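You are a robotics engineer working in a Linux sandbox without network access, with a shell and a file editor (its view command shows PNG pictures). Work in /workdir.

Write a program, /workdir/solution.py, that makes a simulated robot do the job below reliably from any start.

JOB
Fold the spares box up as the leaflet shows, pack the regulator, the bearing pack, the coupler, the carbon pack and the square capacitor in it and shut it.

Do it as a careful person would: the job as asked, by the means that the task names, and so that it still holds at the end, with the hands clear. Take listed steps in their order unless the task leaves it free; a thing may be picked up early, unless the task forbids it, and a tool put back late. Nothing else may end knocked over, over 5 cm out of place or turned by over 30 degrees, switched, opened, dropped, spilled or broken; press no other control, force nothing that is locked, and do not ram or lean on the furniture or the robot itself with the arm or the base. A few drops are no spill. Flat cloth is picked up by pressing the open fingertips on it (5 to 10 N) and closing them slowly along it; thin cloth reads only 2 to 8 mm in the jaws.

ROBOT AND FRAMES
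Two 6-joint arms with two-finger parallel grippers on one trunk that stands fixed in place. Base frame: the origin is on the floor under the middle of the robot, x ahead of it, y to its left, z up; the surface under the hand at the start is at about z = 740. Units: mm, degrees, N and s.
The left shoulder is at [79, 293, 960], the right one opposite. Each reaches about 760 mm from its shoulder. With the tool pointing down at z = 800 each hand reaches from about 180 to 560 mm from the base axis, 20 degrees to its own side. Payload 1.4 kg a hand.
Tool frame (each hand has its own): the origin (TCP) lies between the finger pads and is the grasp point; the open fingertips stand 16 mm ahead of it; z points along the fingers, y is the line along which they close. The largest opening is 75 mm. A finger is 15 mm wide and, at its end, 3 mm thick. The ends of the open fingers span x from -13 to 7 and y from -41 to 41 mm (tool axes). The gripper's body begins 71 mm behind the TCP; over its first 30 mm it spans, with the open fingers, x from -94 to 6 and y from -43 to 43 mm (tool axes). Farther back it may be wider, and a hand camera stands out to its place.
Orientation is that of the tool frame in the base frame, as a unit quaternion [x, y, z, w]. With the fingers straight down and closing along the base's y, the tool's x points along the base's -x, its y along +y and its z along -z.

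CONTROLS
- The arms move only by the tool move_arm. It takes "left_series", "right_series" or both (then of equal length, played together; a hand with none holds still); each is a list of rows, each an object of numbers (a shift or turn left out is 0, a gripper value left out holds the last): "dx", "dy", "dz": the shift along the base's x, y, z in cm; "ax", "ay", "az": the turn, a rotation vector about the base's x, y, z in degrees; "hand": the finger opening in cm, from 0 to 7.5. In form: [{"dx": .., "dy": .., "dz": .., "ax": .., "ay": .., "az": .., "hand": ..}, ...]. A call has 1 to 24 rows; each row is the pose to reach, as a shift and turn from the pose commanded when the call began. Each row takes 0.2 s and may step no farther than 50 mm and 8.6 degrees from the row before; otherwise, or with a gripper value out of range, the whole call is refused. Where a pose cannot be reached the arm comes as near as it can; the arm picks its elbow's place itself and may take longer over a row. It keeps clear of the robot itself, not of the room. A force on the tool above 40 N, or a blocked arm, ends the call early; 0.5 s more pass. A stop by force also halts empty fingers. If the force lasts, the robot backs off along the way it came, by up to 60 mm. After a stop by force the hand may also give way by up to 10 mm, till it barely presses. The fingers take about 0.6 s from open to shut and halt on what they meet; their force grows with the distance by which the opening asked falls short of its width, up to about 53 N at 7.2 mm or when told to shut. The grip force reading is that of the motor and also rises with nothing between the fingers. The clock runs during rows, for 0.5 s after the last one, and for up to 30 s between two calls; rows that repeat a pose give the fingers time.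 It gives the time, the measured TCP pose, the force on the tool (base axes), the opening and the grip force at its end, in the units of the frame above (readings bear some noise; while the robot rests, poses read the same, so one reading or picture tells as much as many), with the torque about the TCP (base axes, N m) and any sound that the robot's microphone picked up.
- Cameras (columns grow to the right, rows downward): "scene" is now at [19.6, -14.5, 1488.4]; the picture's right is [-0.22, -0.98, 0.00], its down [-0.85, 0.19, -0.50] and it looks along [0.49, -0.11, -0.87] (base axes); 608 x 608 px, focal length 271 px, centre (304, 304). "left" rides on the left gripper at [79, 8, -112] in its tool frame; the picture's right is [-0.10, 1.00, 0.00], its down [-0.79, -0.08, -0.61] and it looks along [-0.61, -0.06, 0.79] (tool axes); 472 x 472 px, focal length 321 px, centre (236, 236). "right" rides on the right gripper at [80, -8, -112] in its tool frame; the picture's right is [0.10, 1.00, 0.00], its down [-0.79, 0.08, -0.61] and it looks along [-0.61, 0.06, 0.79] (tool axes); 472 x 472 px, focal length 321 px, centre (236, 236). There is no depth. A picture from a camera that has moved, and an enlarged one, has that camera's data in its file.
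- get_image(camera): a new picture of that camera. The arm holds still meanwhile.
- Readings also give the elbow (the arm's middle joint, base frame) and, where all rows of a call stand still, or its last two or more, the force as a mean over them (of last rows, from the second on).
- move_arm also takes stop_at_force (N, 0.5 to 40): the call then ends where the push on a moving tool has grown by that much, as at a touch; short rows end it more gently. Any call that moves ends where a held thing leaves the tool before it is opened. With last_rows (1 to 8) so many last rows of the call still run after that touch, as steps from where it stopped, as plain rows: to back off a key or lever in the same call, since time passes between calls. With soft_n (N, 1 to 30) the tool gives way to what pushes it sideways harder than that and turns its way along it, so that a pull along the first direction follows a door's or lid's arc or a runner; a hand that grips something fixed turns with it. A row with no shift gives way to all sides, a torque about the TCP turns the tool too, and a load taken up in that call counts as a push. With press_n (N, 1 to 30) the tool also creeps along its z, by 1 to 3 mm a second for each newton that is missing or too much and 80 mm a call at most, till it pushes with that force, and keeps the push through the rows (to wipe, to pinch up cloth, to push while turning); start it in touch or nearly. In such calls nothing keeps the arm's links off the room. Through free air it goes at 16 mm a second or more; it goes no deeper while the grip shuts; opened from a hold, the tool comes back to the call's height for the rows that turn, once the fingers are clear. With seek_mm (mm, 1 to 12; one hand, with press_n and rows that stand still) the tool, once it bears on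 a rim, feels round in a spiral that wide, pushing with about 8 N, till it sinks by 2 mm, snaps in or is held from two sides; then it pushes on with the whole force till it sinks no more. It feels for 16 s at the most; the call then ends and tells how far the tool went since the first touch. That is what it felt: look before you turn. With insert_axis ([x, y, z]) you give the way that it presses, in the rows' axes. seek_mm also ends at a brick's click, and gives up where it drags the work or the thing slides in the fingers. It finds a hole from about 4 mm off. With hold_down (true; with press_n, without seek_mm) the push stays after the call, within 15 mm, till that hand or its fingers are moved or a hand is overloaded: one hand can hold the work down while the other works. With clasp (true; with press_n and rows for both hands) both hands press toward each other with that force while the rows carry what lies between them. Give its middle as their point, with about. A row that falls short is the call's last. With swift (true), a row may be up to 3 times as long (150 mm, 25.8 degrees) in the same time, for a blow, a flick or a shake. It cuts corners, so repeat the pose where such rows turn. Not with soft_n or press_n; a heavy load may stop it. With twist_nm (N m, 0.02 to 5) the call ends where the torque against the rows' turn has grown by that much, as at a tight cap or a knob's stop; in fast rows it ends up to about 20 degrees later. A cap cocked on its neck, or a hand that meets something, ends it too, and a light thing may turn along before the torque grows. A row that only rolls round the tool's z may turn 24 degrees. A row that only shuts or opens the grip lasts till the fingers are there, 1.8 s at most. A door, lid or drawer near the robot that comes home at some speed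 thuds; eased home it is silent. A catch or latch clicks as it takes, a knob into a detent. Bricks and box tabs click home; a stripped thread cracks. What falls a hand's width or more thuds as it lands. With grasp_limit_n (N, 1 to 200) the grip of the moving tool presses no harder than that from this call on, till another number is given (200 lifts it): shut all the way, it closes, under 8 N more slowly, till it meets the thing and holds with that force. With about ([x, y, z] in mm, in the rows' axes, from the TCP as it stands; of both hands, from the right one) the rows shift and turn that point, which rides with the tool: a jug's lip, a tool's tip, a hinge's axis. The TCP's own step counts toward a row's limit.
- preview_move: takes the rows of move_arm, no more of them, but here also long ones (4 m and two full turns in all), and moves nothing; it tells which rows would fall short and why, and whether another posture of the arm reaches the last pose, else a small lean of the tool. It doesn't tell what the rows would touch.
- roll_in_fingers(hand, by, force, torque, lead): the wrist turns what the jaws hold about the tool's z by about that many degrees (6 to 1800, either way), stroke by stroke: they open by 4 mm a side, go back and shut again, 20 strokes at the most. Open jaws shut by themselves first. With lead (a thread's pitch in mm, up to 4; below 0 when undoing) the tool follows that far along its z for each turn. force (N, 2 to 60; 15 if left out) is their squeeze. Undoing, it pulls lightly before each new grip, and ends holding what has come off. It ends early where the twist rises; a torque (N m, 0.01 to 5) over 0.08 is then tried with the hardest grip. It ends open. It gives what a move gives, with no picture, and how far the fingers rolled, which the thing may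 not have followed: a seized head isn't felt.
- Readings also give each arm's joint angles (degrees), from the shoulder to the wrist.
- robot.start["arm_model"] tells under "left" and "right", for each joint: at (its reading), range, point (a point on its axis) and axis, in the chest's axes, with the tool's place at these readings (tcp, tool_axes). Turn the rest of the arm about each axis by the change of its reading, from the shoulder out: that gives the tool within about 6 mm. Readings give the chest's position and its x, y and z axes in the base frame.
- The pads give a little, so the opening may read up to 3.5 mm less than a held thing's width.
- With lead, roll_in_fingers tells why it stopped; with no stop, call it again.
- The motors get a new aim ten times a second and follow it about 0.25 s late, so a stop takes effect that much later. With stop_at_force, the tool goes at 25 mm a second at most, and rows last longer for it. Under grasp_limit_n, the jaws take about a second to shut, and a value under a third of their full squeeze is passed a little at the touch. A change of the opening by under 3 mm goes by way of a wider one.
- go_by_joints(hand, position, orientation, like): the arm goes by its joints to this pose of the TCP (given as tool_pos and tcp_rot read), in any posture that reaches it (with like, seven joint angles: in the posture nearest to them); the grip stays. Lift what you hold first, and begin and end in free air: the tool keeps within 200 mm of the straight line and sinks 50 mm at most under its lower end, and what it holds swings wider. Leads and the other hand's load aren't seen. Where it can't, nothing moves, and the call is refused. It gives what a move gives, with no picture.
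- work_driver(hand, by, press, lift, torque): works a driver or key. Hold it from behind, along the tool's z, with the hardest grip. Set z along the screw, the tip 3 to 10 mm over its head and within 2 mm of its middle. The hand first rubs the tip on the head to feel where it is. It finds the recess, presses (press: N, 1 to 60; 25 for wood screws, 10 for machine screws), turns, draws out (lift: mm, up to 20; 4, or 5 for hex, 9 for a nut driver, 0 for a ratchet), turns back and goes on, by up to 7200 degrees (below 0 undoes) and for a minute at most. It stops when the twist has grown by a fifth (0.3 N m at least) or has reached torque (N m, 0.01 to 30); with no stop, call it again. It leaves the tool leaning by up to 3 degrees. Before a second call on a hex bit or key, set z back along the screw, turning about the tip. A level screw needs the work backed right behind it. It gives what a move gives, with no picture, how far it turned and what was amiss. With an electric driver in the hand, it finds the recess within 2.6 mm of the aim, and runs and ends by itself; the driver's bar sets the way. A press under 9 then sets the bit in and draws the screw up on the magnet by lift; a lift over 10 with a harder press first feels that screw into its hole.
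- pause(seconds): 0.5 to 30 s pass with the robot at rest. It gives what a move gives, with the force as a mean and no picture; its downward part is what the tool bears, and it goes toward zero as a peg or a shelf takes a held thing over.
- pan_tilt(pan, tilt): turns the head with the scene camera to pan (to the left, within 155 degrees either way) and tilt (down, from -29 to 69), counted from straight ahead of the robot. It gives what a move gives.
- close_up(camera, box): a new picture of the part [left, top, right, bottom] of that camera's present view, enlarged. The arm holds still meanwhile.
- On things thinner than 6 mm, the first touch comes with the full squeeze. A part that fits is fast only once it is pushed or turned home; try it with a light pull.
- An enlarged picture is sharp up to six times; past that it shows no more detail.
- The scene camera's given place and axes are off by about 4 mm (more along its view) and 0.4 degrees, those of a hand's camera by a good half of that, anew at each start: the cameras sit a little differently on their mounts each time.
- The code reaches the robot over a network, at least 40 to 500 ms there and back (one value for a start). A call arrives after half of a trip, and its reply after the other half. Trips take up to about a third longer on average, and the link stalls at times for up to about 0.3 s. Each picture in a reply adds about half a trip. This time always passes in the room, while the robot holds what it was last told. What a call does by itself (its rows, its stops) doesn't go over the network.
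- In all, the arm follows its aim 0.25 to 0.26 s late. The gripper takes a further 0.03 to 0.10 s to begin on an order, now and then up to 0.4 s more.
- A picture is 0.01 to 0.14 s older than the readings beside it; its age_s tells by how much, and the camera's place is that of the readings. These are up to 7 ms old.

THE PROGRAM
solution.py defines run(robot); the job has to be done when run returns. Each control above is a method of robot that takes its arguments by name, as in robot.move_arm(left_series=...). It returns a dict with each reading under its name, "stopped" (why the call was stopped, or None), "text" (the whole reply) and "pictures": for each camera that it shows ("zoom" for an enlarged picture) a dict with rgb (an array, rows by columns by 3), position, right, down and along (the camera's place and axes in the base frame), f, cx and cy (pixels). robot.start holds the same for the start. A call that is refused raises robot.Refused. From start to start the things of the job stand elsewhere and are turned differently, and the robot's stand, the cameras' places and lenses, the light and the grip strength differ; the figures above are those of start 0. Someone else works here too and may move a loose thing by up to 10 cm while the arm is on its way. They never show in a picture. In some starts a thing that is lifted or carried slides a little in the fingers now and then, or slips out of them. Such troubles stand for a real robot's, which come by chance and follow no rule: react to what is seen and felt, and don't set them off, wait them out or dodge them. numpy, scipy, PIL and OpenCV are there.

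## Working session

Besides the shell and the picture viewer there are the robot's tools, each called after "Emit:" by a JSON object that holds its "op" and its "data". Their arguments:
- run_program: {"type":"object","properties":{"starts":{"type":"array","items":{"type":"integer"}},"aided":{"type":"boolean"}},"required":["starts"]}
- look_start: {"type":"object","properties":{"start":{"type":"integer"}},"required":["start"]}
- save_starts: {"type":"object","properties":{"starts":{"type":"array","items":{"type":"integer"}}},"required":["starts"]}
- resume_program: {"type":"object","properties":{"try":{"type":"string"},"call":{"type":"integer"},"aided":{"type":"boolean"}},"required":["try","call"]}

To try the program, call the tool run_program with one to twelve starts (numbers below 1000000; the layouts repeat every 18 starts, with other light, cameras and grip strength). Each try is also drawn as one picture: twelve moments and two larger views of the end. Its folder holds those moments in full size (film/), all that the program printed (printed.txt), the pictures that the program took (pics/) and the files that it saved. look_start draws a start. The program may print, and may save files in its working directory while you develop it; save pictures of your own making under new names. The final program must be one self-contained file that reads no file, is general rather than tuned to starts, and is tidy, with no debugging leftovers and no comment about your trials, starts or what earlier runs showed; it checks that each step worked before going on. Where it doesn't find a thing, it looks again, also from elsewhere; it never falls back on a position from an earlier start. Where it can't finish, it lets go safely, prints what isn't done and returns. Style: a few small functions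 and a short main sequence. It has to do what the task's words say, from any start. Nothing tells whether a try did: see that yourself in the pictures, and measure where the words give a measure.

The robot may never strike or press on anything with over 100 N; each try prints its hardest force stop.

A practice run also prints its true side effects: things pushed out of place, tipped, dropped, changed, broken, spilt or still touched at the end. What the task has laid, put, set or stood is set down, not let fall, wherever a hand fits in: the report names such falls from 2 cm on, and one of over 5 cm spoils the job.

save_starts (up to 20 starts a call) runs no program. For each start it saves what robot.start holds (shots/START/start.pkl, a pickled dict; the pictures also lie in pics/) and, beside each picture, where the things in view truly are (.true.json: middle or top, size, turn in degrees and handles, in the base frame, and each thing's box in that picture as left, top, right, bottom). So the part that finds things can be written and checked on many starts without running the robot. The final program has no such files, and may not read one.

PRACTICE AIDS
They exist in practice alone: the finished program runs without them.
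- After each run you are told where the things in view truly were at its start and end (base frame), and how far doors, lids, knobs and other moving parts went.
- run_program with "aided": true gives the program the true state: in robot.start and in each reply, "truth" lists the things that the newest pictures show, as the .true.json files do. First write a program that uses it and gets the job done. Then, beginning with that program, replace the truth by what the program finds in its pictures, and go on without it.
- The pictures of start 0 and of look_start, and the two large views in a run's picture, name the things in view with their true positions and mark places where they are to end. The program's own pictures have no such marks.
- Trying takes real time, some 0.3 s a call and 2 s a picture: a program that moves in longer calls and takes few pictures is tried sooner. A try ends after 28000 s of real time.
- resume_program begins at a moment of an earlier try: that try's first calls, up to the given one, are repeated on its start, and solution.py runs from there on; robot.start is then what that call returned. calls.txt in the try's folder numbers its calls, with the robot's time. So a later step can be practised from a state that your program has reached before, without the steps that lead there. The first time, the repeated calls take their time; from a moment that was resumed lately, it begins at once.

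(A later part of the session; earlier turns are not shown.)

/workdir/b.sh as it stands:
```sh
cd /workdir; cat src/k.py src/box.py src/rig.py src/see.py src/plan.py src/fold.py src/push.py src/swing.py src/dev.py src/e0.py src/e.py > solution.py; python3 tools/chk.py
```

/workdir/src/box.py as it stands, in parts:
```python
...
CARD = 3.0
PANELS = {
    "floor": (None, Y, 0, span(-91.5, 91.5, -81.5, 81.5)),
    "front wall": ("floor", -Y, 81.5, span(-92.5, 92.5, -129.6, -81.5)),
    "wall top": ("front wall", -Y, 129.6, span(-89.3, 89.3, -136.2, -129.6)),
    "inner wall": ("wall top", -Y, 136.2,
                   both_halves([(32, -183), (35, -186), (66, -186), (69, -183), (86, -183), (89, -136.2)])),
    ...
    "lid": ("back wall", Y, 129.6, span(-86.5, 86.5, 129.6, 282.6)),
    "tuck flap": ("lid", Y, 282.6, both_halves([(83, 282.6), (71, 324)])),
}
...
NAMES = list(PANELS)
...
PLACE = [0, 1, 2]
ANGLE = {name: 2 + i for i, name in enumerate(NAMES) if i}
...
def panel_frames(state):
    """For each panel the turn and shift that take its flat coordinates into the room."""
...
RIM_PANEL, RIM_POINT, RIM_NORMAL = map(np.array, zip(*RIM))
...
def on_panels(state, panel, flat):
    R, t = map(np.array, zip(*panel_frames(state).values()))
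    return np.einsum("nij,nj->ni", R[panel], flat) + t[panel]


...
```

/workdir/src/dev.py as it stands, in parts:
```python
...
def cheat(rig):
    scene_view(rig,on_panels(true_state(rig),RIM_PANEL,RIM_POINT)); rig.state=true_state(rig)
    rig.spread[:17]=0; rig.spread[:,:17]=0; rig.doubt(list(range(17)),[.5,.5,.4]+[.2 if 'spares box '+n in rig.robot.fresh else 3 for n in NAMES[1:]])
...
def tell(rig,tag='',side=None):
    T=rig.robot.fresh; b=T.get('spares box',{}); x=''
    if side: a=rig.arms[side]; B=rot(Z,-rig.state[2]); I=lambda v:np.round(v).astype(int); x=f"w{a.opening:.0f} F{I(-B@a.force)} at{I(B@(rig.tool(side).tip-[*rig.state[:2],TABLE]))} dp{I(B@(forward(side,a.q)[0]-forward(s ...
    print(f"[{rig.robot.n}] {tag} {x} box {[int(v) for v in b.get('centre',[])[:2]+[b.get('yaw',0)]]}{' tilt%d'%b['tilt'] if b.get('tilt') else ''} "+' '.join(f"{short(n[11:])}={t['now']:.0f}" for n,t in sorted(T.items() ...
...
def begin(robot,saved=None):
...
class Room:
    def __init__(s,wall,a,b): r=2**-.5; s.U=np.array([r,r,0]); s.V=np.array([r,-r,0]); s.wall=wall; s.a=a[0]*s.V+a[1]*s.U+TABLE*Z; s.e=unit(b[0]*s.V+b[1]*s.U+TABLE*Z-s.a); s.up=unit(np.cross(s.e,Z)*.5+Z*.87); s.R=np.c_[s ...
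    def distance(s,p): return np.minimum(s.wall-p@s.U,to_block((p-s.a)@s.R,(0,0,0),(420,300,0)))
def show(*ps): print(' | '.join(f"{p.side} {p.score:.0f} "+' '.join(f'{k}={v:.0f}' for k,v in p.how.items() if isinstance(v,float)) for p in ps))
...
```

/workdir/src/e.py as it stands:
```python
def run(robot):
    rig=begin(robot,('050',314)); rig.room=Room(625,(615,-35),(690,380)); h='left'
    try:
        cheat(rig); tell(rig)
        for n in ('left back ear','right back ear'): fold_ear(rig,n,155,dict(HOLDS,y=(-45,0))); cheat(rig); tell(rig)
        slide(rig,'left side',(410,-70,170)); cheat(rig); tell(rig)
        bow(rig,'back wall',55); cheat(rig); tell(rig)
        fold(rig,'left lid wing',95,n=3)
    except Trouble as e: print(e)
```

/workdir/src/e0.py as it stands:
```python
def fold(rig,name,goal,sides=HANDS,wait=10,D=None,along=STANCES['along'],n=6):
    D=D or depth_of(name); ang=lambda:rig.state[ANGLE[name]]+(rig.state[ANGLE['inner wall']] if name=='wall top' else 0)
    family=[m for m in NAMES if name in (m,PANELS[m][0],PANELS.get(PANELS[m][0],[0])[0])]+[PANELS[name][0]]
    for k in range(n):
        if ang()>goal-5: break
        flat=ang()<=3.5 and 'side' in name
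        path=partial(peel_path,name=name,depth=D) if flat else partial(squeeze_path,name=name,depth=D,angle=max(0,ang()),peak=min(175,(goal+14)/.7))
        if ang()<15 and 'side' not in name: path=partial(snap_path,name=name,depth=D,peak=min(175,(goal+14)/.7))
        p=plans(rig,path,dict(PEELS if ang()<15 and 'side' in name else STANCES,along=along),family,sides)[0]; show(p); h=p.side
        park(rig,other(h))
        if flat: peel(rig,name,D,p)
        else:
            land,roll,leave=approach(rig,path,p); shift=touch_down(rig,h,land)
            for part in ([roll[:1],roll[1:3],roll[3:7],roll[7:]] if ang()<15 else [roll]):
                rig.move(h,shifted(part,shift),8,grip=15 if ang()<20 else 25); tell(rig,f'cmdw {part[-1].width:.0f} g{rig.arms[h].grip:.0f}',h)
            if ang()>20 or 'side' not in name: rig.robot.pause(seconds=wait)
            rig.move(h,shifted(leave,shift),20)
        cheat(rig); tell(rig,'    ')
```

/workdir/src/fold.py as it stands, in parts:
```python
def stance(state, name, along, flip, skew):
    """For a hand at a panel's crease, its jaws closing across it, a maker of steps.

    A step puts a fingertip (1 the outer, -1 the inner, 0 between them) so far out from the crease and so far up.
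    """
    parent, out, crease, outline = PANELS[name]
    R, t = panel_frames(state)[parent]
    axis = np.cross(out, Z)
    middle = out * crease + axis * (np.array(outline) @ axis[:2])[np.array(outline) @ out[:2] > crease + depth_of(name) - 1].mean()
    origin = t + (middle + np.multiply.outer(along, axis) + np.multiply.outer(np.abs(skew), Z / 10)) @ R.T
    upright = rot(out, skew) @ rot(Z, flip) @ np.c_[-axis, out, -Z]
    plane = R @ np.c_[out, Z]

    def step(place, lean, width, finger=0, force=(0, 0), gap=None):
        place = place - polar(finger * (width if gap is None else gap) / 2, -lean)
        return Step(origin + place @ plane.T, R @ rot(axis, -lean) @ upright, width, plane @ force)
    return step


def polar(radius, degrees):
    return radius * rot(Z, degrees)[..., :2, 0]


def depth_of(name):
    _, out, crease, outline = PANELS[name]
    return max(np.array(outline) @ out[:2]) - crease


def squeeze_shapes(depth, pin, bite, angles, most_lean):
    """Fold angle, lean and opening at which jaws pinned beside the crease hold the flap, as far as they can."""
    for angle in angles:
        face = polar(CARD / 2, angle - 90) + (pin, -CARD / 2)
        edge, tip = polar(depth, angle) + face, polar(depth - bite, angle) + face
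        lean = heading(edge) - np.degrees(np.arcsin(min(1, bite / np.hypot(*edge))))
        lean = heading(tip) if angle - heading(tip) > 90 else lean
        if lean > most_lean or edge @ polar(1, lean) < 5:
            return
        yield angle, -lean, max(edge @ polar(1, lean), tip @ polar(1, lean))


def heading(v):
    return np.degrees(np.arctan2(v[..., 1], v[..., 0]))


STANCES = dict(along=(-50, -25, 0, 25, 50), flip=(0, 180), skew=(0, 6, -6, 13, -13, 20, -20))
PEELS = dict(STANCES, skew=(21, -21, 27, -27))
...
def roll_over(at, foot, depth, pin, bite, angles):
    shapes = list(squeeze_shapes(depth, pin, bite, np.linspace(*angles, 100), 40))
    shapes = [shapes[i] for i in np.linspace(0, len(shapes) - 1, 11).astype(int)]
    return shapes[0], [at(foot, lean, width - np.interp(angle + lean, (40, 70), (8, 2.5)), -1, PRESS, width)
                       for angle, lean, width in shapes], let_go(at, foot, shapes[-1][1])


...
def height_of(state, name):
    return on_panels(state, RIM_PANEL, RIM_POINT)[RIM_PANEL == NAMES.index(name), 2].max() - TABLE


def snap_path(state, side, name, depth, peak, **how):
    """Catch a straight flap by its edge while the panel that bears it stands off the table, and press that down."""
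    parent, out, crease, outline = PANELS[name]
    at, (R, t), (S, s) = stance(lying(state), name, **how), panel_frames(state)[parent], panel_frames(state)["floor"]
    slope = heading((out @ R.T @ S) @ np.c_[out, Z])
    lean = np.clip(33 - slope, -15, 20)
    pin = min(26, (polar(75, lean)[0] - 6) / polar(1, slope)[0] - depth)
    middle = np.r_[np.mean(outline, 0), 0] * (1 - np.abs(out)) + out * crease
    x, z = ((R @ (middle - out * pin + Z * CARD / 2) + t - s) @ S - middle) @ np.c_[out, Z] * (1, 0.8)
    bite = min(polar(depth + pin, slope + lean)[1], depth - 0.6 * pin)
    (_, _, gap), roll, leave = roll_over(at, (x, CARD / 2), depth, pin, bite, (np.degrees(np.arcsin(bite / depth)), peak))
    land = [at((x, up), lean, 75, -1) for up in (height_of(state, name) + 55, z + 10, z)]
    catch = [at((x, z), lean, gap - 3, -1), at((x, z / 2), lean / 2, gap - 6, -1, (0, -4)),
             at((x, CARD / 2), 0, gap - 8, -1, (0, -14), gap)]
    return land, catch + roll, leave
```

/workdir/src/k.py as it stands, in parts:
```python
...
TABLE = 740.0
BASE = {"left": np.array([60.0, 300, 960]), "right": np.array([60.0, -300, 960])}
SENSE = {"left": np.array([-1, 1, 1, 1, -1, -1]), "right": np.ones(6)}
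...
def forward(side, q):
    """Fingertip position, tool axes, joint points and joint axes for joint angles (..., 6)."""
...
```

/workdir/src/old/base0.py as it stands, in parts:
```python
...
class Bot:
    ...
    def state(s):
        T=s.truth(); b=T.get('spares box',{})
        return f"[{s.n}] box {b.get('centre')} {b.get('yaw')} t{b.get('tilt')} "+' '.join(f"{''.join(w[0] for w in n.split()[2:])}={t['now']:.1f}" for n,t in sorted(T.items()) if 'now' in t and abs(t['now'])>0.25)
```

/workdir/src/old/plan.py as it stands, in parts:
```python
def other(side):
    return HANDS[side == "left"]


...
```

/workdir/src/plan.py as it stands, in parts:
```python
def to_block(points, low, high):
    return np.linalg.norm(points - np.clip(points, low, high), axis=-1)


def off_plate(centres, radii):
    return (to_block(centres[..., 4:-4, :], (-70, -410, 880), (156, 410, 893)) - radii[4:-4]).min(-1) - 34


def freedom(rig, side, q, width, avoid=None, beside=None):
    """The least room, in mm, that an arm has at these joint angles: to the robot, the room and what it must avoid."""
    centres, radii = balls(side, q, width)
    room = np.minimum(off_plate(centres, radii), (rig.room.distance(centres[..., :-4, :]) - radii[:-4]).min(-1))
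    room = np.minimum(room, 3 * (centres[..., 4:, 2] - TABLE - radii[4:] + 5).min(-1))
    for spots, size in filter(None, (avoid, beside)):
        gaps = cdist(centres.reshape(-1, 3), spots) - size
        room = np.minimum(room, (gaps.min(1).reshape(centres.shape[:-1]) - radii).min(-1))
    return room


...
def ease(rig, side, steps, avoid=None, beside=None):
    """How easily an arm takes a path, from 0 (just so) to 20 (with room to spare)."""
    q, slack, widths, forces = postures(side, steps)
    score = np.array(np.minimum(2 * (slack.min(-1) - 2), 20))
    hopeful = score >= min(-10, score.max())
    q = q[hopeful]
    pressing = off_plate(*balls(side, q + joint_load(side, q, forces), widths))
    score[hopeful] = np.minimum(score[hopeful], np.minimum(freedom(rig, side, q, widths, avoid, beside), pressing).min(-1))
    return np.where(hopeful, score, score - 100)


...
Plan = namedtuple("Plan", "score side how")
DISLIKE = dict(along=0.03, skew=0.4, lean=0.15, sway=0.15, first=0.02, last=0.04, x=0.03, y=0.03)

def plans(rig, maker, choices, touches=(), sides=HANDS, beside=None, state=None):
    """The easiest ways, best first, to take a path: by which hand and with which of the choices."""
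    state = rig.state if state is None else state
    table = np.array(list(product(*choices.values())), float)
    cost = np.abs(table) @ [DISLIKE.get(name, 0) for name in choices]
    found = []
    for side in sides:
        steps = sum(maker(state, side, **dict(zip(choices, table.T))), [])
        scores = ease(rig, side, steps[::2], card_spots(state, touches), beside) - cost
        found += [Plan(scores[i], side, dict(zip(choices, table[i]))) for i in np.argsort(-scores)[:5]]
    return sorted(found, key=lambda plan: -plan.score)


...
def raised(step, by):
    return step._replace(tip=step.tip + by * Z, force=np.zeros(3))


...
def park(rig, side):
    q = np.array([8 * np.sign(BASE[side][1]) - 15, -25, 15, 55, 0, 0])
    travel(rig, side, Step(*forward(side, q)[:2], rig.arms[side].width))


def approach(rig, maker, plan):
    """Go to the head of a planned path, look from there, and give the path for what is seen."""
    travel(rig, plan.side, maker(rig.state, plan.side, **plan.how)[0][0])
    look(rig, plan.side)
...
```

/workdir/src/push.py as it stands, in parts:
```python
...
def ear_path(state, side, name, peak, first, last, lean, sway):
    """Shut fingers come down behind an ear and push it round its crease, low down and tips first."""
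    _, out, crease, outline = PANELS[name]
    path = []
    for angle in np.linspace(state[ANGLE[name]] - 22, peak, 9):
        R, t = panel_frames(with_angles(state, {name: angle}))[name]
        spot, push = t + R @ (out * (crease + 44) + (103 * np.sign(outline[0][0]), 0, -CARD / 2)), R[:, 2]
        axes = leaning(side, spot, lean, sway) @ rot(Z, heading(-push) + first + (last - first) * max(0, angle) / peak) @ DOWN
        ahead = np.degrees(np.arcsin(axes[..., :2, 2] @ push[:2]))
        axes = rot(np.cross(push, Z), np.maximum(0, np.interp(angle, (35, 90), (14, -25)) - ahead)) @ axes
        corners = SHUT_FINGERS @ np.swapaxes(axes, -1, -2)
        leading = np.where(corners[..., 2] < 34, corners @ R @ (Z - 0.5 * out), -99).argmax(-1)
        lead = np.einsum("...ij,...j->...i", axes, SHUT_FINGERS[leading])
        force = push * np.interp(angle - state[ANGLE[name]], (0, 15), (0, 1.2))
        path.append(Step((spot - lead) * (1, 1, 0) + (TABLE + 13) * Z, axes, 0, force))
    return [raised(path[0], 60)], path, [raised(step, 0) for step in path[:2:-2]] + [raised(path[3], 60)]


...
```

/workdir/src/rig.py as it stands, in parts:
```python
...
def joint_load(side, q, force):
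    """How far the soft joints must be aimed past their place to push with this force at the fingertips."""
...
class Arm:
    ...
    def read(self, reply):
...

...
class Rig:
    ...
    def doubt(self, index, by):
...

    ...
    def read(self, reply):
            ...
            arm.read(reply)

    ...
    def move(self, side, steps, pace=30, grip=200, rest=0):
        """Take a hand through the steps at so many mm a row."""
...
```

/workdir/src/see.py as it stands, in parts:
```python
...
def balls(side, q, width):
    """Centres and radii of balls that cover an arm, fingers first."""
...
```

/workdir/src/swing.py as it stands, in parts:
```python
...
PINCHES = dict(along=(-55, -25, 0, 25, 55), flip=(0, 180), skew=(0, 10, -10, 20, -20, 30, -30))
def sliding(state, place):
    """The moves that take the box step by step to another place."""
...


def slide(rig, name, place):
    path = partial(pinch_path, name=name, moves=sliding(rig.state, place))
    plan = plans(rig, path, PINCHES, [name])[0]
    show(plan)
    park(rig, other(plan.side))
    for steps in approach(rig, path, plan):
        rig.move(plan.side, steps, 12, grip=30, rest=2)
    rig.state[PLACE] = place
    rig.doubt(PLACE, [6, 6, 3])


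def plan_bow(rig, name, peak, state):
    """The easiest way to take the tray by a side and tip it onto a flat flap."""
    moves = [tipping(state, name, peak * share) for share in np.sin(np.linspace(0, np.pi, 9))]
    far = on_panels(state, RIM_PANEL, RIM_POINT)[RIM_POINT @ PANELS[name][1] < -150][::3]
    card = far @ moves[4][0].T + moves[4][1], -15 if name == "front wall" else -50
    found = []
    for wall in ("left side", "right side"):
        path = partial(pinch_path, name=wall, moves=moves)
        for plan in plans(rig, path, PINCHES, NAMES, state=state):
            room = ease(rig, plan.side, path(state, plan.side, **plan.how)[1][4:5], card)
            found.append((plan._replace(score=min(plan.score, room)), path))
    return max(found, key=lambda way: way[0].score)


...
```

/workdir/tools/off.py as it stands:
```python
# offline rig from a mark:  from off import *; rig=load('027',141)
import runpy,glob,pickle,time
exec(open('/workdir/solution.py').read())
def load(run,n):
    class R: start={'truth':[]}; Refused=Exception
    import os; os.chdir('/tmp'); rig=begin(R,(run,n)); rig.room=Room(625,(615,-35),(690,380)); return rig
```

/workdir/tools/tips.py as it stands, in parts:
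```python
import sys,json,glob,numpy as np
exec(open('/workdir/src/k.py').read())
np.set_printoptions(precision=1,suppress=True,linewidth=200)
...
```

View /workdir/view/a.png

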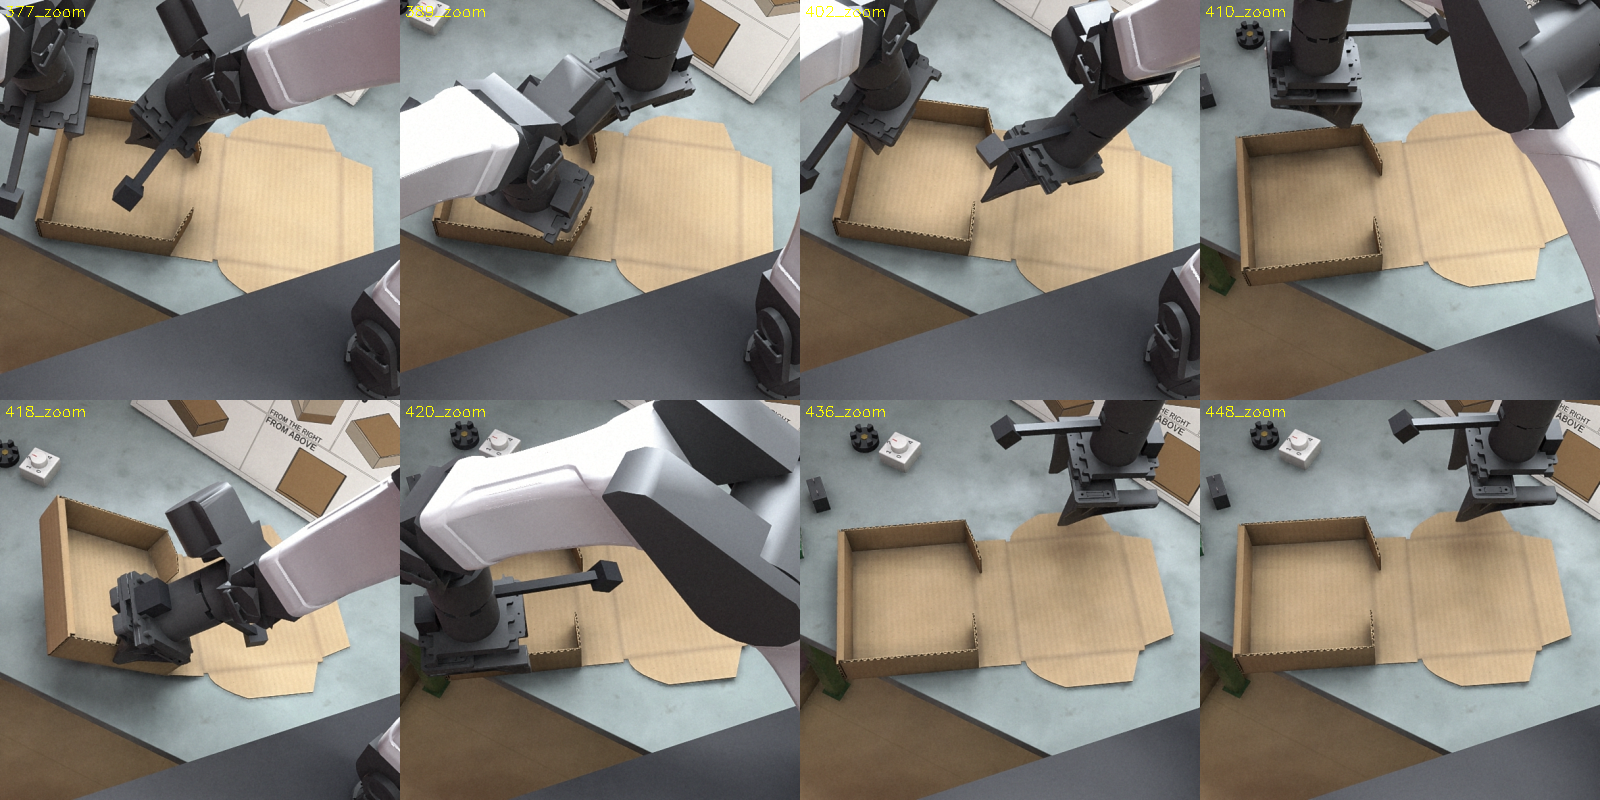

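```bash
cd /workdir && sed -i 's/tuck flap/lid flap/' src/*.py && python3 - <<'E'
s=open('/workdir/src/push.py').read()
s=s.replace("""    return [raised(path[0], 60)], path, [raised(step, 0) for step in path[:2:-2]] + [raised(path[3], 60)]""","""    off = path[-1]._replace(tip=path[-1].tip + (18 * R @ out - 12 * push) * (1, 1, 0))
    return [raised(path[0], 60)], path, [raised(off, 0), raised(off, 60)]""")
open('/workdir/src/push.py','w').write(s)
s=open('/workdir/src/fold.py').read()
s=s[:s.index("    slope = heading((out @ R.T @ S)")]+'''    pin = min(26, 73 - depth)
    spot = middle_of(name) - out * pin + Z * CARD / 2
    x, height = ((R @ spot + t - s) @ S - middle_of(name)) @ np.c_[out, Z]
    z = min(0.85 * height, 27)
    lean = np.degrees(np.arcsin(z / 62))
    gap, bite = polar(depth + pin, lean + heading(out @ R.T @ S @ np.c_[out, Z]) * z / height)
    bite = min(bite, 0.72 * depth)
    (_, _, end), roll, leave = roll_over(at, (x, CARD / 2), depth, pin - 4, bite, (np.degrees(np.arcsin(bite / depth)), peak))
    land = [at((x, up), lean, 75, -1) for up in (height_of(state, name) + 55, z + 10, z)]
    catch = [at((x, z), lean, gap - 3, -1), at((x, z / 2), lean / 2, (gap + end) / 2 - 5, -1, (0, -5)),
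             at((x, CARD / 2), 0, end - 8, -1, (0, -16), end)]
    return land, catch + roll, leave
'''
s=s.replace("""    middle = out * crease + axis * (np.array(outline) @ axis[:2])[np.array(outline) @ out[:2] > crease + depth_of(name) - 1].mean()
""","").replace("origin = t + (middle +","origin = t + (middle_of(name) +")
s=s.replace('''def squeeze_shapes(''','''def middle_of(name):
    """The point of a crease that lies across from the middle of the flap's far edge."""
    _, out, _, outline = PANELS[name]
    corners = np.c_[outline, np.zeros(len(outline))]
    return corners[corners @ out > max(corners @ out) - 1].mean(0) - out * depth_of(name)


def squeeze_shapes(''')
open('/workdir/src/fold.py','w').write(s)
E
sed -i "s/bow(rig,'back wall',55)/bow(rig,'back wall',70)/; s/95,n=3/95,n=3,along=(0,)/" src/e.py; sh b.sh
```

```text
(no output)
```

Emit:
{"op": "resume_program", "data": {"try": "050_start12", "call": 314, "aided": true}}

```text
start 12: the program ran to its end; ended at 1027 s after 76 calls; force stops 0; side effects: none; picture: runs/052_start12/film.png
truly, at the start (base frame, mm): spares box middle [421.0, -156.0, 741.0], turned 153.0 degrees; regulator middle [669.0, -109.0, 756.0], turned -48.0 degrees; spares box inside top [420.0, -157.0, 743.0], turned 153.0 degrees; bearing pack middle [592.0, 174.0, 749.0], turned 11.0 degrees; coupler middle [712.0, -67.0, 750.0], turned 134.0 degrees; carbon pack middle [556.0, 54.0, 750.0], turned 9.0 degrees; square capacitor middle [629.0, 18.0, 757.0], turned -178.0 degrees; spares box back wall middle [373.0, -250.0, 741.0], turned to -0.0 degrees (shut 90.0, open 0.0); spares box left back ear middle [476.0, -302.0, 741.0], turned to 0.0 degrees (shut 90.0, open 0.0); spares box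 lid middle [327.0, -339.0, 741.0], turned to 0.0 degrees (shut 90.0, open 0.0); spares box right back ear middle [270.0, -197.0, 741.0], turned to 0.0 degrees (shut 90.0, open 0.0); spares box left side middle [524.0, -209.0, 741.0], turned to 0.0 degrees (shut 90.0, open 0.0); spares box right side middle [318.0, -103.0, 741.0], turned to 0.0 degrees (shut 90.0, open 0.0); spares box left lid wing middle [419.0, -390.0, 741.0], turned to 0.0 degrees (shut 90.0, open 0.0); spares box right lid wing middle [232.0, -294.0, 741.0], turned to 0.0 degrees (shut 90.0, open 0.0); spares box front wall middle [469.0, -62.0, 741.0], turned to -0.0 degrees (shut 90.0, open 0.0)
truly, at the end (base frame, mm): spares box middle [383.0, -40.0, 741.0], turned 161.0 degrees; regulator middle [669.0, -109.0, 756.0], turned -48.0 degrees; spares box inside top [382.0, -41.0, 743.0], turned 161.0 degrees; bearing pack middle [592.0, 174.0, 749.0], turned 11.0 degrees; coupler middle [712.0, -67.0, 750.0], turned 134.0 degrees; carbon pack middle [570.0, 69.0, 750.0], turned -7.0 degrees; square capacitor middle [629.0, 18.0, 757.0], turned -178.0 degrees; spares box left lid wing middle [419.0, -263.0, 789.0], turned to 0.7 degrees (shut 90.0, open 0.0); spares box lid middle [320.0, -226.0, 788.0], turned to -1.3 degrees (shut 90.0, open 0.0); spares box lid flap middle [291.0, -311.0, 823.0], turned to 0.6 degrees (shut 90.0, open 0.0); spares box left back ear middle [419.0, -135.0, 765.0], turned to 88.3 degrees (shut 90.0, open 0.0); spares box back wall middle [350.0, -138.0, 751.0], turned to 22.5 degrees (shut 90.0, open 0.0); spares box right lid wing middle [219.0, -195.0, 789.0], turned to 0.8 degrees (shut 90.0, open 0.0); spares box left side middle [470.0, -69.0, 766.0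], turned to 90.0 degrees (shut 90.0, open 0.0); spares box right back ear middle [297.0, -94.0, 765.0], turned to 88.8 degrees (shut 90.0, open 0.0); leaflet middle [621.0, -468.0, 873.0], turned -150.0 degrees
truly, parts that move: spares box back wall turns from 90 (shut) to 0 (open) degrees: -0 at the start, -0 to 63.3 on the way, 22.5 at the end; spares box left back ear turns from 90 (shut) to 0 (open) degrees: 0 at the start, 0 to 157.6 on the way, 88.3 at the end; spares box lid turns from 90 (shut) to 0 (open) degrees: 0 at the start, -2 to 0 on the way, -1.3 at the end; spares box right back ear turns from 90 (shut) to 0 (open) degrees: 0 at the start, 0 to 159.2 on the way, 88.8 at the end; spares box left side turns from 90 (shut) to 0 (open) degrees: 0 at the start, 0 to 90.2 on the way, 90 at the end; spares box right side turns from 90 (shut) to 0 (open) degrees: 0 at the start, 0 to 91.6 on the way, 91.5 at the end; spares box left lid wing turns from 90 (shut) to 0 (open) degrees: 0 at the start, 0 to 2.7 on the way, 0.7 at the end; spares box right lid wing turns from 90 (shut) to 0 (open) degrees: 0 at the start, 0 to 0.9 on the way, 0.8 at the end
[315]   box [381, -144, 153] fw=90 iw=99 lbe=68 ls=90 rbe=69 rfe=90 rs=90 wt=80
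right 14 first=-80 last=110 lean=0 sway=0 | left -17 x=50 y=0 roll=-80 lean=15 sway=0
[323] left back ear w0 F[-7 -5 -3] at[-52  15  16] dp[-10  -5   3] box [381, -144, 153] lbe=157
[326]   box [380, -144, 153] lbe=89
right 6 first=80 last=55 lean=12 sway=22 | left -10 x=50 y=-45 roll=0 lean=42 sway=0
[335] right back ear w0 F[ 0 -1  4] at[67 36 15] dp[ 1 -2  2] box [383, -147, 153] tilt3 bw=1 rbe=159 rs=91
[338]   box [382, -146, 153] bw=-0 rbe=90
right 6 along=55 flip=180 skew=10
[345]   box [410, -71, 169] lfe=90
right 20 along=0 flip=0 skew=0
[351] tipped w2 F[-1  1 -9] at[94 74 81] dp[ 2  3 -3] box [395, -131, 167] tilt63 bw=63 lbe=88 rbe=89
[352]      box [395, -131, 167] tilt63 
[354]   box [414, -59, 169] bw=25
right -31 along=0 flip=0 skew=20
miss 4.4 miss 4.1 miss 1.0 [362] cmdw 57 g0 w57 F[-2 -1 -6] at[-90 220  19] dp[-3  0  1] box [413, -60, 168] tilt13 bw=22 llw=1 l=-2
[363] cmdw 42 g6 w43 F[  6   0 -13] at[-87 225   4] dp[ 0  4 -1] box [403, -59, 166] tilt22 llw=3 l=0
[364] cmdw 38 g0 w39 F[  6   1 -19] at[-80 225   6] dp[ 2  5 -3] box [403, -59, 166] tilt22 llw=0
[365] cmdw 13 g0 w16 F[  0   2 -13] at[-71 225   6] dp[-2  4 -2] box [404, -59, 166] tilt22 
[368]       box [405, -54, 166] l=-1
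right -16 along=0 flip=0 skew=13
miss -0.9 [373] cmdw 57 g0 w60 F[11 -2  1] at[-90 220  19] dp[-5 -1  1] box [403, -54, 166] tilt11 llw=1
[374] cmdw 42 g0 w46 F[  8  -1 -13] at[-88 224   3] dp[-3  4 -1] box [392, -53, 164] tilt22 l=0
[375] cmdw 38 g0 w42 F[  6  -1 -19] at[-80 225   6] dp[ 0  4 -3] box [392, -53, 164] tilt22 
[376] cmdw 13 g0 w15 F[ -1  -2 -15] at[-69 224   6] dp[-2  4 -2] box [392, -53, 164] tilt22 
[379]       box [394, -47, 164] l=-1
right -7 along=0 flip=0 skew=0
miss -0.7 [384] cmdw 57 g1 w60 F[10  0  3] at[-89 220  17] dp[-3 -1  1] box [392, -47, 164] tilt11 
[385] cmdw 42 g0 w44 F[  6  -1 -12] at[-84 223   3] dp[1 2 0] box [380, -45, 161] tilt22 l=0
[386] cmdw 38 g0 w40 F[  7  -1 -18] at[-76 225   5] dp[ 4  4 -2] box [380, -45, 161] tilt22 
[387] cmdw 13 g0 w12 F[ -2  -1 -14] at[-66 223   5] dp[ 1  3 -2] box [381, -46, 161] tilt22 
[390]       box [383, -40, 161] l=-1
```

```bash
cd /workdir
cat >> src/fold.py <<'E'


def grab_path(state, side, name, peak, **how):
    """Take a flap that stands clear of the table between the pads and turn it up."""
    at, start = stance(state, name, **how), max(0, state[ANGLE[name]])
    lean = max(0, 42 - start)
    land = [at(polar(9, start) + (0, up), lean, 62, -1) for up in (75, 20, 4)]
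    bend = [at(polar(9, start) + (0, 2), lean, 26, -1), at(polar(8, 90 - lean), lean, 0)]
    bend += [at(polar(8, angle), 90 - angle, 0) for angle in np.linspace(90 - lean, peak, 5)]
    return land, bend, [at((4, 7), 25, 0), at((4, 7), 25, 60, -1), at((4, 75), 15, 60, -1)]
E
sh b.sh; cat > /tmp/t.py <<'E'
exec(open('/workdir/tools/off.py').read()); rig=load('052',354)
print(rig.state[:17])
for pose in ((414,-59,169),(380,-80,165),(420,-60,180),(400,-100,180),(400,0,160),(430,0,180),(400,50,160),(420,80,175)):
  s=rig.state.copy(); s[:3]=pose; print(pose,end=' ')
  show(*[plans(rig,partial(grab_path,name=n,peak=100),dict(STANCES,along=(-20,0,20),skew=(0,12,-12,24,-24,35,-35)),['lid',n],state=s)[0] for n in ('left lid wing','right lid wing','lid flap')])
E
python3 /tmp/t.py
```

```text
[414.  -59.  169.   89.5  80.5  98.5  24.9   0.   -2.   91.6  89.6  88.9   0.9  90.2  89.6  88.4   0.4]
(414, -59, 169) right -80 along=-20 flip=0 skew=35 | right -51 along=20 flip=0 skew=12 | right 20 along=0 flip=180 skew=0
(380, -80, 165) right -41 along=-20 flip=0 skew=35 | left -61 along=0 flip=180 skew=0 | right 20 along=0 flip=180 skew=0
(420, -60, 180) right -97 along=-20 flip=0 skew=35 | right -14 along=-20 flip=180 skew=-12 | right 20 along=0 flip=180 skew=0
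(400, -100, 180) right -84 along=-20 flip=0 skew=35 | right -40 along=20 flip=180 skew=-24 | right 20 along=0 flip=180 skew=0
(400, 0, 160) right -26 along=0 flip=0 skew=35 | right -60 along=20 flip=0 skew=12 | right 19 along=-20 flip=180 skew=0
(430, 0, 180) right -108 along=-20 flip=0 skew=35 | right -8 along=-20 flip=180 skew=-12 | right 20 along=0 flip=180 skew=0
(400, 50, 160) right -35 along=20 flip=0 skew=35 | left -61 along=-20 flip=180 skew=0 | right 19 along=-20 flip=180 skew=0
(420, 80, 175) right -77 along=0 flip=0 skew=35 | left -29 along=-20 flip=180 skew=-12 | right 20 along=0 flip=180 skew=0
```

```bash
cd /workdir && cat > /tmp/t.py <<'E'
exec(open('/workdir/tools/off.py').read()); rig=load('052',354)
CH=dict(STANCES,along=(-20,20),skew=(0,15,-15,30,-30,45,-45,60,-60,75,-75)); DISLIKE['skew']=0.05
t=time.time()
for yaw in (105,120,135,150,165,180,195,210,225):
  print(yaw,end=': ')
  for x in (360,420,480):
    for y in (-150,-70,10,90):
      s=rig.state.copy(); s[:3]=x,y,yaw
      ps=[plans(rig,partial(grab_path,name=n,peak=95),CH,['lid',n,'lid flap'],state=s)[0] for n in ('left lid wing','right lid wing')]
      print('/'.join(f"{p.side[0]}{p.how['skew']:.0f}" if p.score>5 else '.' for p in ps).ljust(10),end='')
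    print('|',end='')
  print()
print(time.time()-t)
E
python3 /tmp/t.py
```

```text
105: ./.       ./.       ./.       ./.       |r0/.      r0/.      r0/.      r0/.      |r30/.     r15/.     r15/.     r15/.     |
120: ./.       r0/.      r0/.      r0/.      |r30/.     r30/.     r15/.     r15/.     |r45/.     r30/.     r30/.     r30/.     |
135: r30/.     r30/.     r30/.     r15/.     |r60/.     r45/.     r30/.     r30/.     |r75/.     r45/.     r45/.     r45/.     |
150: r60/.     r45/.     r45/.     r45/.     |./.       r60/.     r45/.     r45/.     |./.       ./.       r60/.     r60/.     |
165: ./.       r60/.     r60/.     r60/.     |./.       ./.       r75/.     r75/.     |./r-75    ./r-75    ./r-75    r75/.     |
180: ./.       ./.       r75/.     r75/.     |./r-75    ./r-75    ./r-75    ./r-75    |./r-15    ./r-30    ./r-15    ./l0      |
195: ./r-60    ./r-75    ./r-75    ./r-75    |./r0      ./r-15    ./r-15    ./l0      |./r0      ./r0      ./r0      ./l0      |
210: ./r-15    ./r-15    ./r-15    ./r-15    |./r0      ./r0      ./r0      ./r0      |./r15     ./r0      ./r0      ./r0      |
225: ./r0      ./r0      ./r0      ./r0      |./r15     ./r0      ./r0      ./r0      |./.       ./r0      ./r0      ./r0      |
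2.438101053237915
```

```bash
cd /workdir && sed -i 's/lean = max(0, 42 - start)/lean = max(0, 30 - start)/; s/lean, 26, -1), at(polar(8, 90/lean, 20, -1), at(polar(8, 90/' src/fold.py && sh b.sh && sed -i 's/peak=95/peak=85/' /tmp/t.py && python3 /tmp/t.py
```

```text
105: ./.       r-15/.    r-15/.    ./.       |r0/.      r0/.      r0/.      r0/.      |r15/l15   r15/l15   r15/l15   r15/l15   |
120: r0/.      r0/.      r0/.      r0/.      |r30/.     r15/.     r15/.     r15/.     |r30/l15   r30/l15   r30/l15   r30/l15   |
135: r30/.     r30/.     r15/.     r15/.     |r45/.     r30/.     r30/.     r30/.     |r75/.     r45/.     r45/l30   r30/l30   |
150: r45/.     r45/.     r30/.     r30/.     |./.       r45/.     r45/.     r45/.     |./r15     r60/.     r60/.     r60/l15   |
165: ./.       r60/.     r45/.     r45/.     |./.       ./.       r60/.     r60/.     |./r0      ./r0      r75/r0    r75/l-15  |
180: ./.       ./.       r60/.     r75/.     |./r-45    ./r-45    ./r-45    ./r-45    |./r0      ./r0      ./l0      ./l0      |
195: ./r-45    ./r-45    ./r-45    ./r-45    |./r0      ./r0      ./r0      ./l0      |./r0      ./r0      ./r0      ./l0      |
210: ./r0      ./r0      ./r0      ./r0      |./r0      ./r0      ./r0      ./l0      |./r0      ./r0      ./r0      ./r0      |
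225: ./r0      ./r0      l-30/r0   l-30/r0   |./r0      ./r0      ./r0      ./r0      |./.       ./r0      ./r0      ./r0      |
2.574141263961792
```

```bash
cd /workdir && python3 - <<'E'
s=open('/workdir/src/plan.py').read()
s=s.replace("DISLIKE = dict(along=0.03, skew=0.4, lean=0.15, sway=0.15, first=0.02, last=0.04, x=0.03, y=0.03)","DISLIKE = dict(along=1.5, skew=8, lean=5, sway=3, first=1.5, last=4, x=1.5, y=2)")
s=s.replace("cost = np.abs(table) @ [","cost = np.abs(table) / (np.abs(table).max(0) + 1e-9) @ [")
open('/workdir/src/plan.py','w').write(s)
E
cat >> src/fold.py <<'E'


GRABS = dict(along=(-15, 15), flip=(0, 180), skew=(0, 15, -15, 30, -30, 45, -45))


def grab(rig, name, peak=85):
    path = partial(grab_path, name=name, peak=peak)
    plan = plans(rig, path, GRABS, ["lid", name])[0]
    show(plan)
    park(rig, other(plan.side))
    land, bend, leave = approach(rig, path, plan)
    rig.move(plan.side, land, 10)
    for part in (bend[:1], bend[1:2], bend[2:]):
        rig.move(plan.side, part, 8, grip=30, rest=3)
        tell(rig, f'g{rig.arms[plan.side].grip}', plan.side)
    rig.move(plan.side, leave, 15)
E
cat > src/e.py <<'E'
def run(robot):
    rig=begin(robot,('052',353)); rig.room=Room(625,(615,-35),(690,380)); h='left'
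    def c(): cheat(rig); tell(rig)
    try:
        c(); grab(rig,'lid flap'); c()
        slide(rig,'right side',(410,-50,140)); c()
        grab(rig,'left lid wing'); c()
        slide(rig,'right side',(445,-20,192)); c()
        grab(rig,'right lid wing'); c()
    except Trouble as e: print(e)
E
sh b.sh
```

```text
(no output)
```

Emit:
{"op": "resume_program", "data": {"try": "052_start12", "call": 353, "aided": true}}

```text
start 12: the program ran to its end; ended at 1030 s after 45 calls; force stops 0; side effects: none; picture: runs/053_start12/film.png
truly, at the start (base frame, mm): spares box middle [421.0, -156.0, 741.0], turned 153.0 degrees; regulator middle [669.0, -109.0, 756.0], turned -48.0 degrees; spares box inside top [420.0, -157.0, 743.0], turned 153.0 degrees; bearing pack middle [592.0, 174.0, 749.0], turned 11.0 degrees; coupler middle [712.0, -67.0, 750.0], turned 134.0 degrees; carbon pack middle [556.0, 54.0, 750.0], turned 9.0 degrees; square capacitor middle [629.0, 18.0, 757.0], turned -178.0 degrees; spares box back wall middle [373.0, -250.0, 741.0], turned to -0.0 degrees (shut 90.0, open 0.0); spares box left back ear middle [476.0, -302.0, 741.0], turned to 0.0 degrees (shut 90.0, open 0.0); spares box lid middle [327.0, -339.0, 741.0], turned to 0.0 degrees (shut 90.0, open 0.0); spares box right back ear middle [270.0, -197.0, 741.0], turned to 0.0 degrees (shut 90.0, open 0.0); spares box left side middle [524.0, -209.0, 741.0], turned to 0.0 degrees (shut 90.0, open 0.0); spares box right side middle [318.0, -103.0, 741.0], turned to 0.0 degrees (shut 90.0, open 0.0); spares box left lid wing middle [419.0, -390.0, 741.0], turned to 0.0 degrees (shut 90.0, open 0.0); spares box right lid wing middle [232.0, -294.0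, 741.0], turned to 0.0 degrees (shut 90.0, open 0.0); spares box front wall middle [469.0, -62.0, 741.0], turned to -0.0 degrees (shut 90.0, open 0.0)
truly, at the end (base frame, mm): spares box middle [458.0, -9.0, 741.0], turned -163.0 degrees; regulator middle [669.0, -109.0, 756.0], turned -48.0 degrees; spares box inside top [458.0, -11.0, 743.0], turned -163.0 degrees; bearing pack middle [592.0, 174.0, 749.0], turned 11.0 degrees; coupler middle [712.0, -67.0, 750.0], turned 134.0 degrees; carbon pack middle [570.0, 69.0, 750.0], turned -7.0 degrees; square capacitor middle [629.0, 18.0, 757.0], turned -178.0 degrees; spares box right lid wing middle [416.0, -231.0, 791.0], turned to 2.4 degrees (shut 90.0, open 0.0); spares box right back ear middle [419.0, -103.0, 766.0], turned to 88.6 degrees (shut 90.0, open 0.0); spares box lid middle [516.0, -197.0, 789.0], turned to -1.5 degrees (shut 90.0, open 0.0); spares box lid flap middle [539.0, -272.0, 836.0], turned to 45.2 degrees (shut 90.0, open 0.0); spares box back wall middle [488.0, -108.0, 751.0], turned to 23.4 degrees (shut 90.0, open 0.0); spares box right side middle [370.0, -36.0, 766.0], turned to 89.9 degrees (shut 90.0, open 0.0); spares box left back ear middle [543.0, -66.0, 765.0], turned to 88.0 degrees (shut 90.0, open 0.0); spares box left lid wing middle [612.0, -166.0, 802.0], turned to 41.5 degrees (shut 90.0, open 0.0); spares box right front ear middle [375.0, 48.0, 766.0], turned to 89.6 degrees (shut 90.0, open 0.0)
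truly, parts that move: spares box back wall turns from 90 (shut) to 0 (open) degrees: -0 at the start, -0 to 63.3 on the way, 23.4 at the end; spares box left back ear turns from 90 (shut) to 0 (open) degrees: 0 at the start, 0 to 157.6 on the way, 88 at the end; spares box lid turns from 90 (shut) to 0 (open) degrees: 0 at the start, -1.8 to 2.1 on the way, -1.5 at the end; spares box right back ear turns from 90 (shut) to 0 (open) degrees: 0 at the start, 0 to 159.2 on the way, 88.6 at the end; spares box left side turns from 90 (shut) to 0 (open) degrees: 0 at the start, 0 to 90.2 on the way, 90.1 at the end; spares box right side turns from 90 (shut) to 0 (open) degrees: 0 at the start, 0 to 91.6 on the way, 89.9 at the end; spares box left lid wing turns from 90 (shut) to 0 (open) degrees: 0 at the start, 0 to 81.6 on the way, 41.5 at the end; spares box right lid wing turns from 90 (shut) to 0 (open) degrees: 0 at the start, 0 to 7.7 on the way, 2.4 at the end
[354]   box [414, -59, 169] bw=25 fw=90 iw=98 lbe=88 ls=90 l=-1 rbe=89 rfe=90 rs=92 wt=80
right 19 along=-15 flip=180 skew=0
[359] g2.5 w23 F[ 4 -1 -1] at[-15 281  89] dp[ 0 -1  0] box [415, -51, 169] lf=7
[360] g29.2 w2 F[ 0 -1  4] at[-15 263  94] dp[ 0 -2  2] box [416, -46, 169] tilt5 bw=22 l=1 lf=64
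[361] g29.0 w2 F[-9 -4 -1] at[-14 258  92] dp[ 1 -4  1] box [417, -50, 169] tilt6 lf=89
[363]   box [420, -54, 168] bw=24 l=-1 lf=45
left 20 along=0 flip=180 skew=0
[370]   box [410, -46, 143] rs=90
right 13 along=-15 flip=180 skew=30
[376] g5.9 w20 F[7 2 2] at[-108  192   48] dp[-4 -3 -3] box [414, -39, 142] tilt2 bw=22 llw=14 rlw=2
[377] g29.0 w2 F[9 4 3] at[-89 187  58] dp[ 2 -5 -2] box [415, -33, 140] tilt9 llw=60 l=2
[378] g29.2 w2 F[7 5 1] at[-81 189  60] dp[ 6 -3 -1] box [402, -33, 143] tilt9 llw=82
[380]   box [415, -36, 141] tilt4 llw=42 l=-2 rlw=1
left 20 along=0 flip=180 skew=0
[388]   box [440, -20, -169] 
right 19 along=-15 flip=0 skew=0
[394] g3.4 w20 F[-5  0 -3] at[103 225  56] dp[-2 -1  1] box [446, -17, -169] tilt2 rlw=8
[395] g0.0 w0 F[-4 -1  0] at[ 90 223  64] dp[0 0 0] box [454, -11, -165] rlw=2
[396] g0.0 w0 F[-7 -2 -2] at[ 87 222  66] dp[0 0 1] box [454, -11, -165] 
[398]   box [458, -9, -163] bw=23
```

```bash
cd /workdir
sed -i 's/lean = max(0, 30 - start)/lean = max(0, 40 - start)/; s/lean, 20, -1), at(polar(8, 90/lean, 26, -1), at(polar(8, 90/' src/fold.py
python3 - <<'E'
s=open('/workdir/src/plan.py').read()
s=s.replace("for spots, size in filter(None, (avoid, beside)):","for spots, size in filter(None, (avoid, beside, rig.room.things())):")
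s=s.replace("""    pressing = off_plate(*balls(side, q + joint_load(side, q, forces), widths))
""","""    pressing = np.minimum(off_plate(*balls(side, q + joint_load(side, q, forces), widths)),
                          np.where(forces[:, 2] < -10, rig.room.inside_edge(forward(side, q)[0]) - 25, 99))
""")
open('/workdir/src/plan.py','w').write(s)
s=open('/workdir/src/swing.py').read()
a=s.index("def slide("); b=s.index("def plan_bow")
s=s[:a]+'''def plan_slide(rig, place):
    """The easiest way to take the box by a standing wall to a place, or else part of the way."""
    found = []
    for share in (1, 0.55, 0.3):
        stop = rig.state[PLACE] + share * (place - rig.state[PLACE])
        for wall in ("left side", "right side"):
            if rig.state[ANGLE[wall]] > 55:
                path = partial(pinch_path, name=wall, moves=sliding(rig.state, stop))
                found.append((plans(rig, path, PINCHES, NAMES)[0], path, stop))
        best = max(found, key=lambda way: way[0].score)
        if best[0].score > 0:
            break
    return best


def slide(rig, place):
    for _ in range(5):
        plan, path, stop = plan_slide(rig, place)
        show(plan)
        park(rig, other(plan.side))
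        for steps in approach(rig, path, plan):
            rig.move(plan.side, steps, 12, grip=30, rest=2)
        rig.state[PLACE] = stop
        rig.doubt(PLACE, [6, 6, 3])
        check(rig)
        if np.linalg.norm((rig.state[PLACE] - place) * (1, 1, 2.5)) < 16:
            return


def box_room(rig, state):
    """The least room that the box has to the things about it and before it would tip off the table."""
    spots = on_panels(state, RIM_PANEL[::5], RIM_POINT[::5])
    centres, radii = rig.room.things()
    return min(rig.room.distance(spots).min() - 15, to_block(spots, *PLATE).min() - 20,
               (cdist(spots, centres) - radii).min() - 10, rig.room.inside_edge(spots.mean(0)) - 55,
               rig.room.inside_edge(panel_frames(state)["floor"][1]) - 20)


PLACES = np.array(list(product(range(280, 541, 30), range(-300, 301, 35), range(90, 286, 12))), float)


def make_way(rig, score, enough=3, good=9):
    """Slide the box to the nearest place at which a step is easy, unless it is easy enough where it is."""
    best, here = score(rig.state), rig.state[PLACE]
    if best >= enough:
        return
    goal, least = here, min(0, box_room(rig, rig.state) - 3)
    for place in PLACES[np.argsort(np.linalg.norm((PLACES - here) * (1, 1, 2), axis=1))]:
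        states = np.linspace(np.r_[place, rig.state[3:]], rig.state, 6)
        if box_room(rig, states[0]) > 0 and all(box_room(rig, state) > least for state in states[1:-1]):
            best, goal = max((best, goal), (score(states[0]), place), key=lambda pair: pair[0])
            if best >= good:
                break
    print('way', goal, round(best))
    if goal is not here:
        slide(rig, goal)


def arrange(rig, path, choices, touches):
    """Put the box where a path is easy, take the other hand away, and give the plan."""
    make_way(rig, lambda state: plans(rig, path, choices, touches, state=state)[0].score)
    plan = plans(rig, path, choices, touches)[0]
    show(plan)
    park(rig, other(plan.side))
    return plan


'''+s[b:]
open('/workdir/src/swing.py','w').write(s)
s=open('/workdir/src/fold.py').read()
s=s.replace('''    plan = plans(rig, path, GRABS, ["lid", name])[0]
    show(plan)
    park(rig, other(plan.side))
''','''    plan = arrange(rig, path, GRABS, ["lid", name])
''')
open('/workdir/src/fold.py','w').write(s)
s=open('/workdir/src/e0.py').read()
s=s.replace("p=plans(rig,path,dict(PEELS if ang()<15 and 'side' in name else STANCES,along=along),family,sides)[0]; show(p); h=p.side\n        park(rig,other(h))","p=arrange(rig,path,dict(PEELS if ang()<15 and 'side' in name else STANCES,along=along),NAMES if 'lid' in name else family); h=p.side")
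open('/workdir/src/e0.py','w').write(s)
s=open('/workdir/src/dev.py').read()
s=s.replace("    def distance(s,p)","    edge=230; items=np.array([[669,-109,750],[592,174,745],[712,-67,745],[570,69,745],[629,18,750]],float)\n    def things(s): return s.items,np.full(len(s.items),30)\n    def inside_edge(s,p): return p@s.V-s.edge\n    def distance(s,p)")
s+="def check(rig): cheat(rig); tell(rig)\n"
open('/workdir/src/dev.py','w').write(s)
for f in ('plan',):
    s=open(f'/workdir/src/{f}.py').read(); open(f'/workdir/src/{f}.py','w').write(s.replace("(-70, -410, 880), (156, 410, 893)","*PLATE"))
s=open('/workdir/src/k.py').read(); open('/workdir/src/k.py','w').write(s.replace("BASE = {","PLATE = (-70, -410, 880), (156, 410, 893)\nBASE = {"))
E
cat > src/e.py <<'E'
def run(robot):
    rig=begin(robot,('053',387)); rig.room=Room(625,(615,-35),(690,380)); h='left'
    try:
        check(rig); grab(rig,'right lid wing'); check(rig)
        for n,g in (('right lid wing',97),('lid flap',105),('left lid wing',97)): fold(rig,n,g,n=2,along=(-15,15))
    except Trouble as e: print(e)
E
sh b.sh
```

```text
(no output)
```

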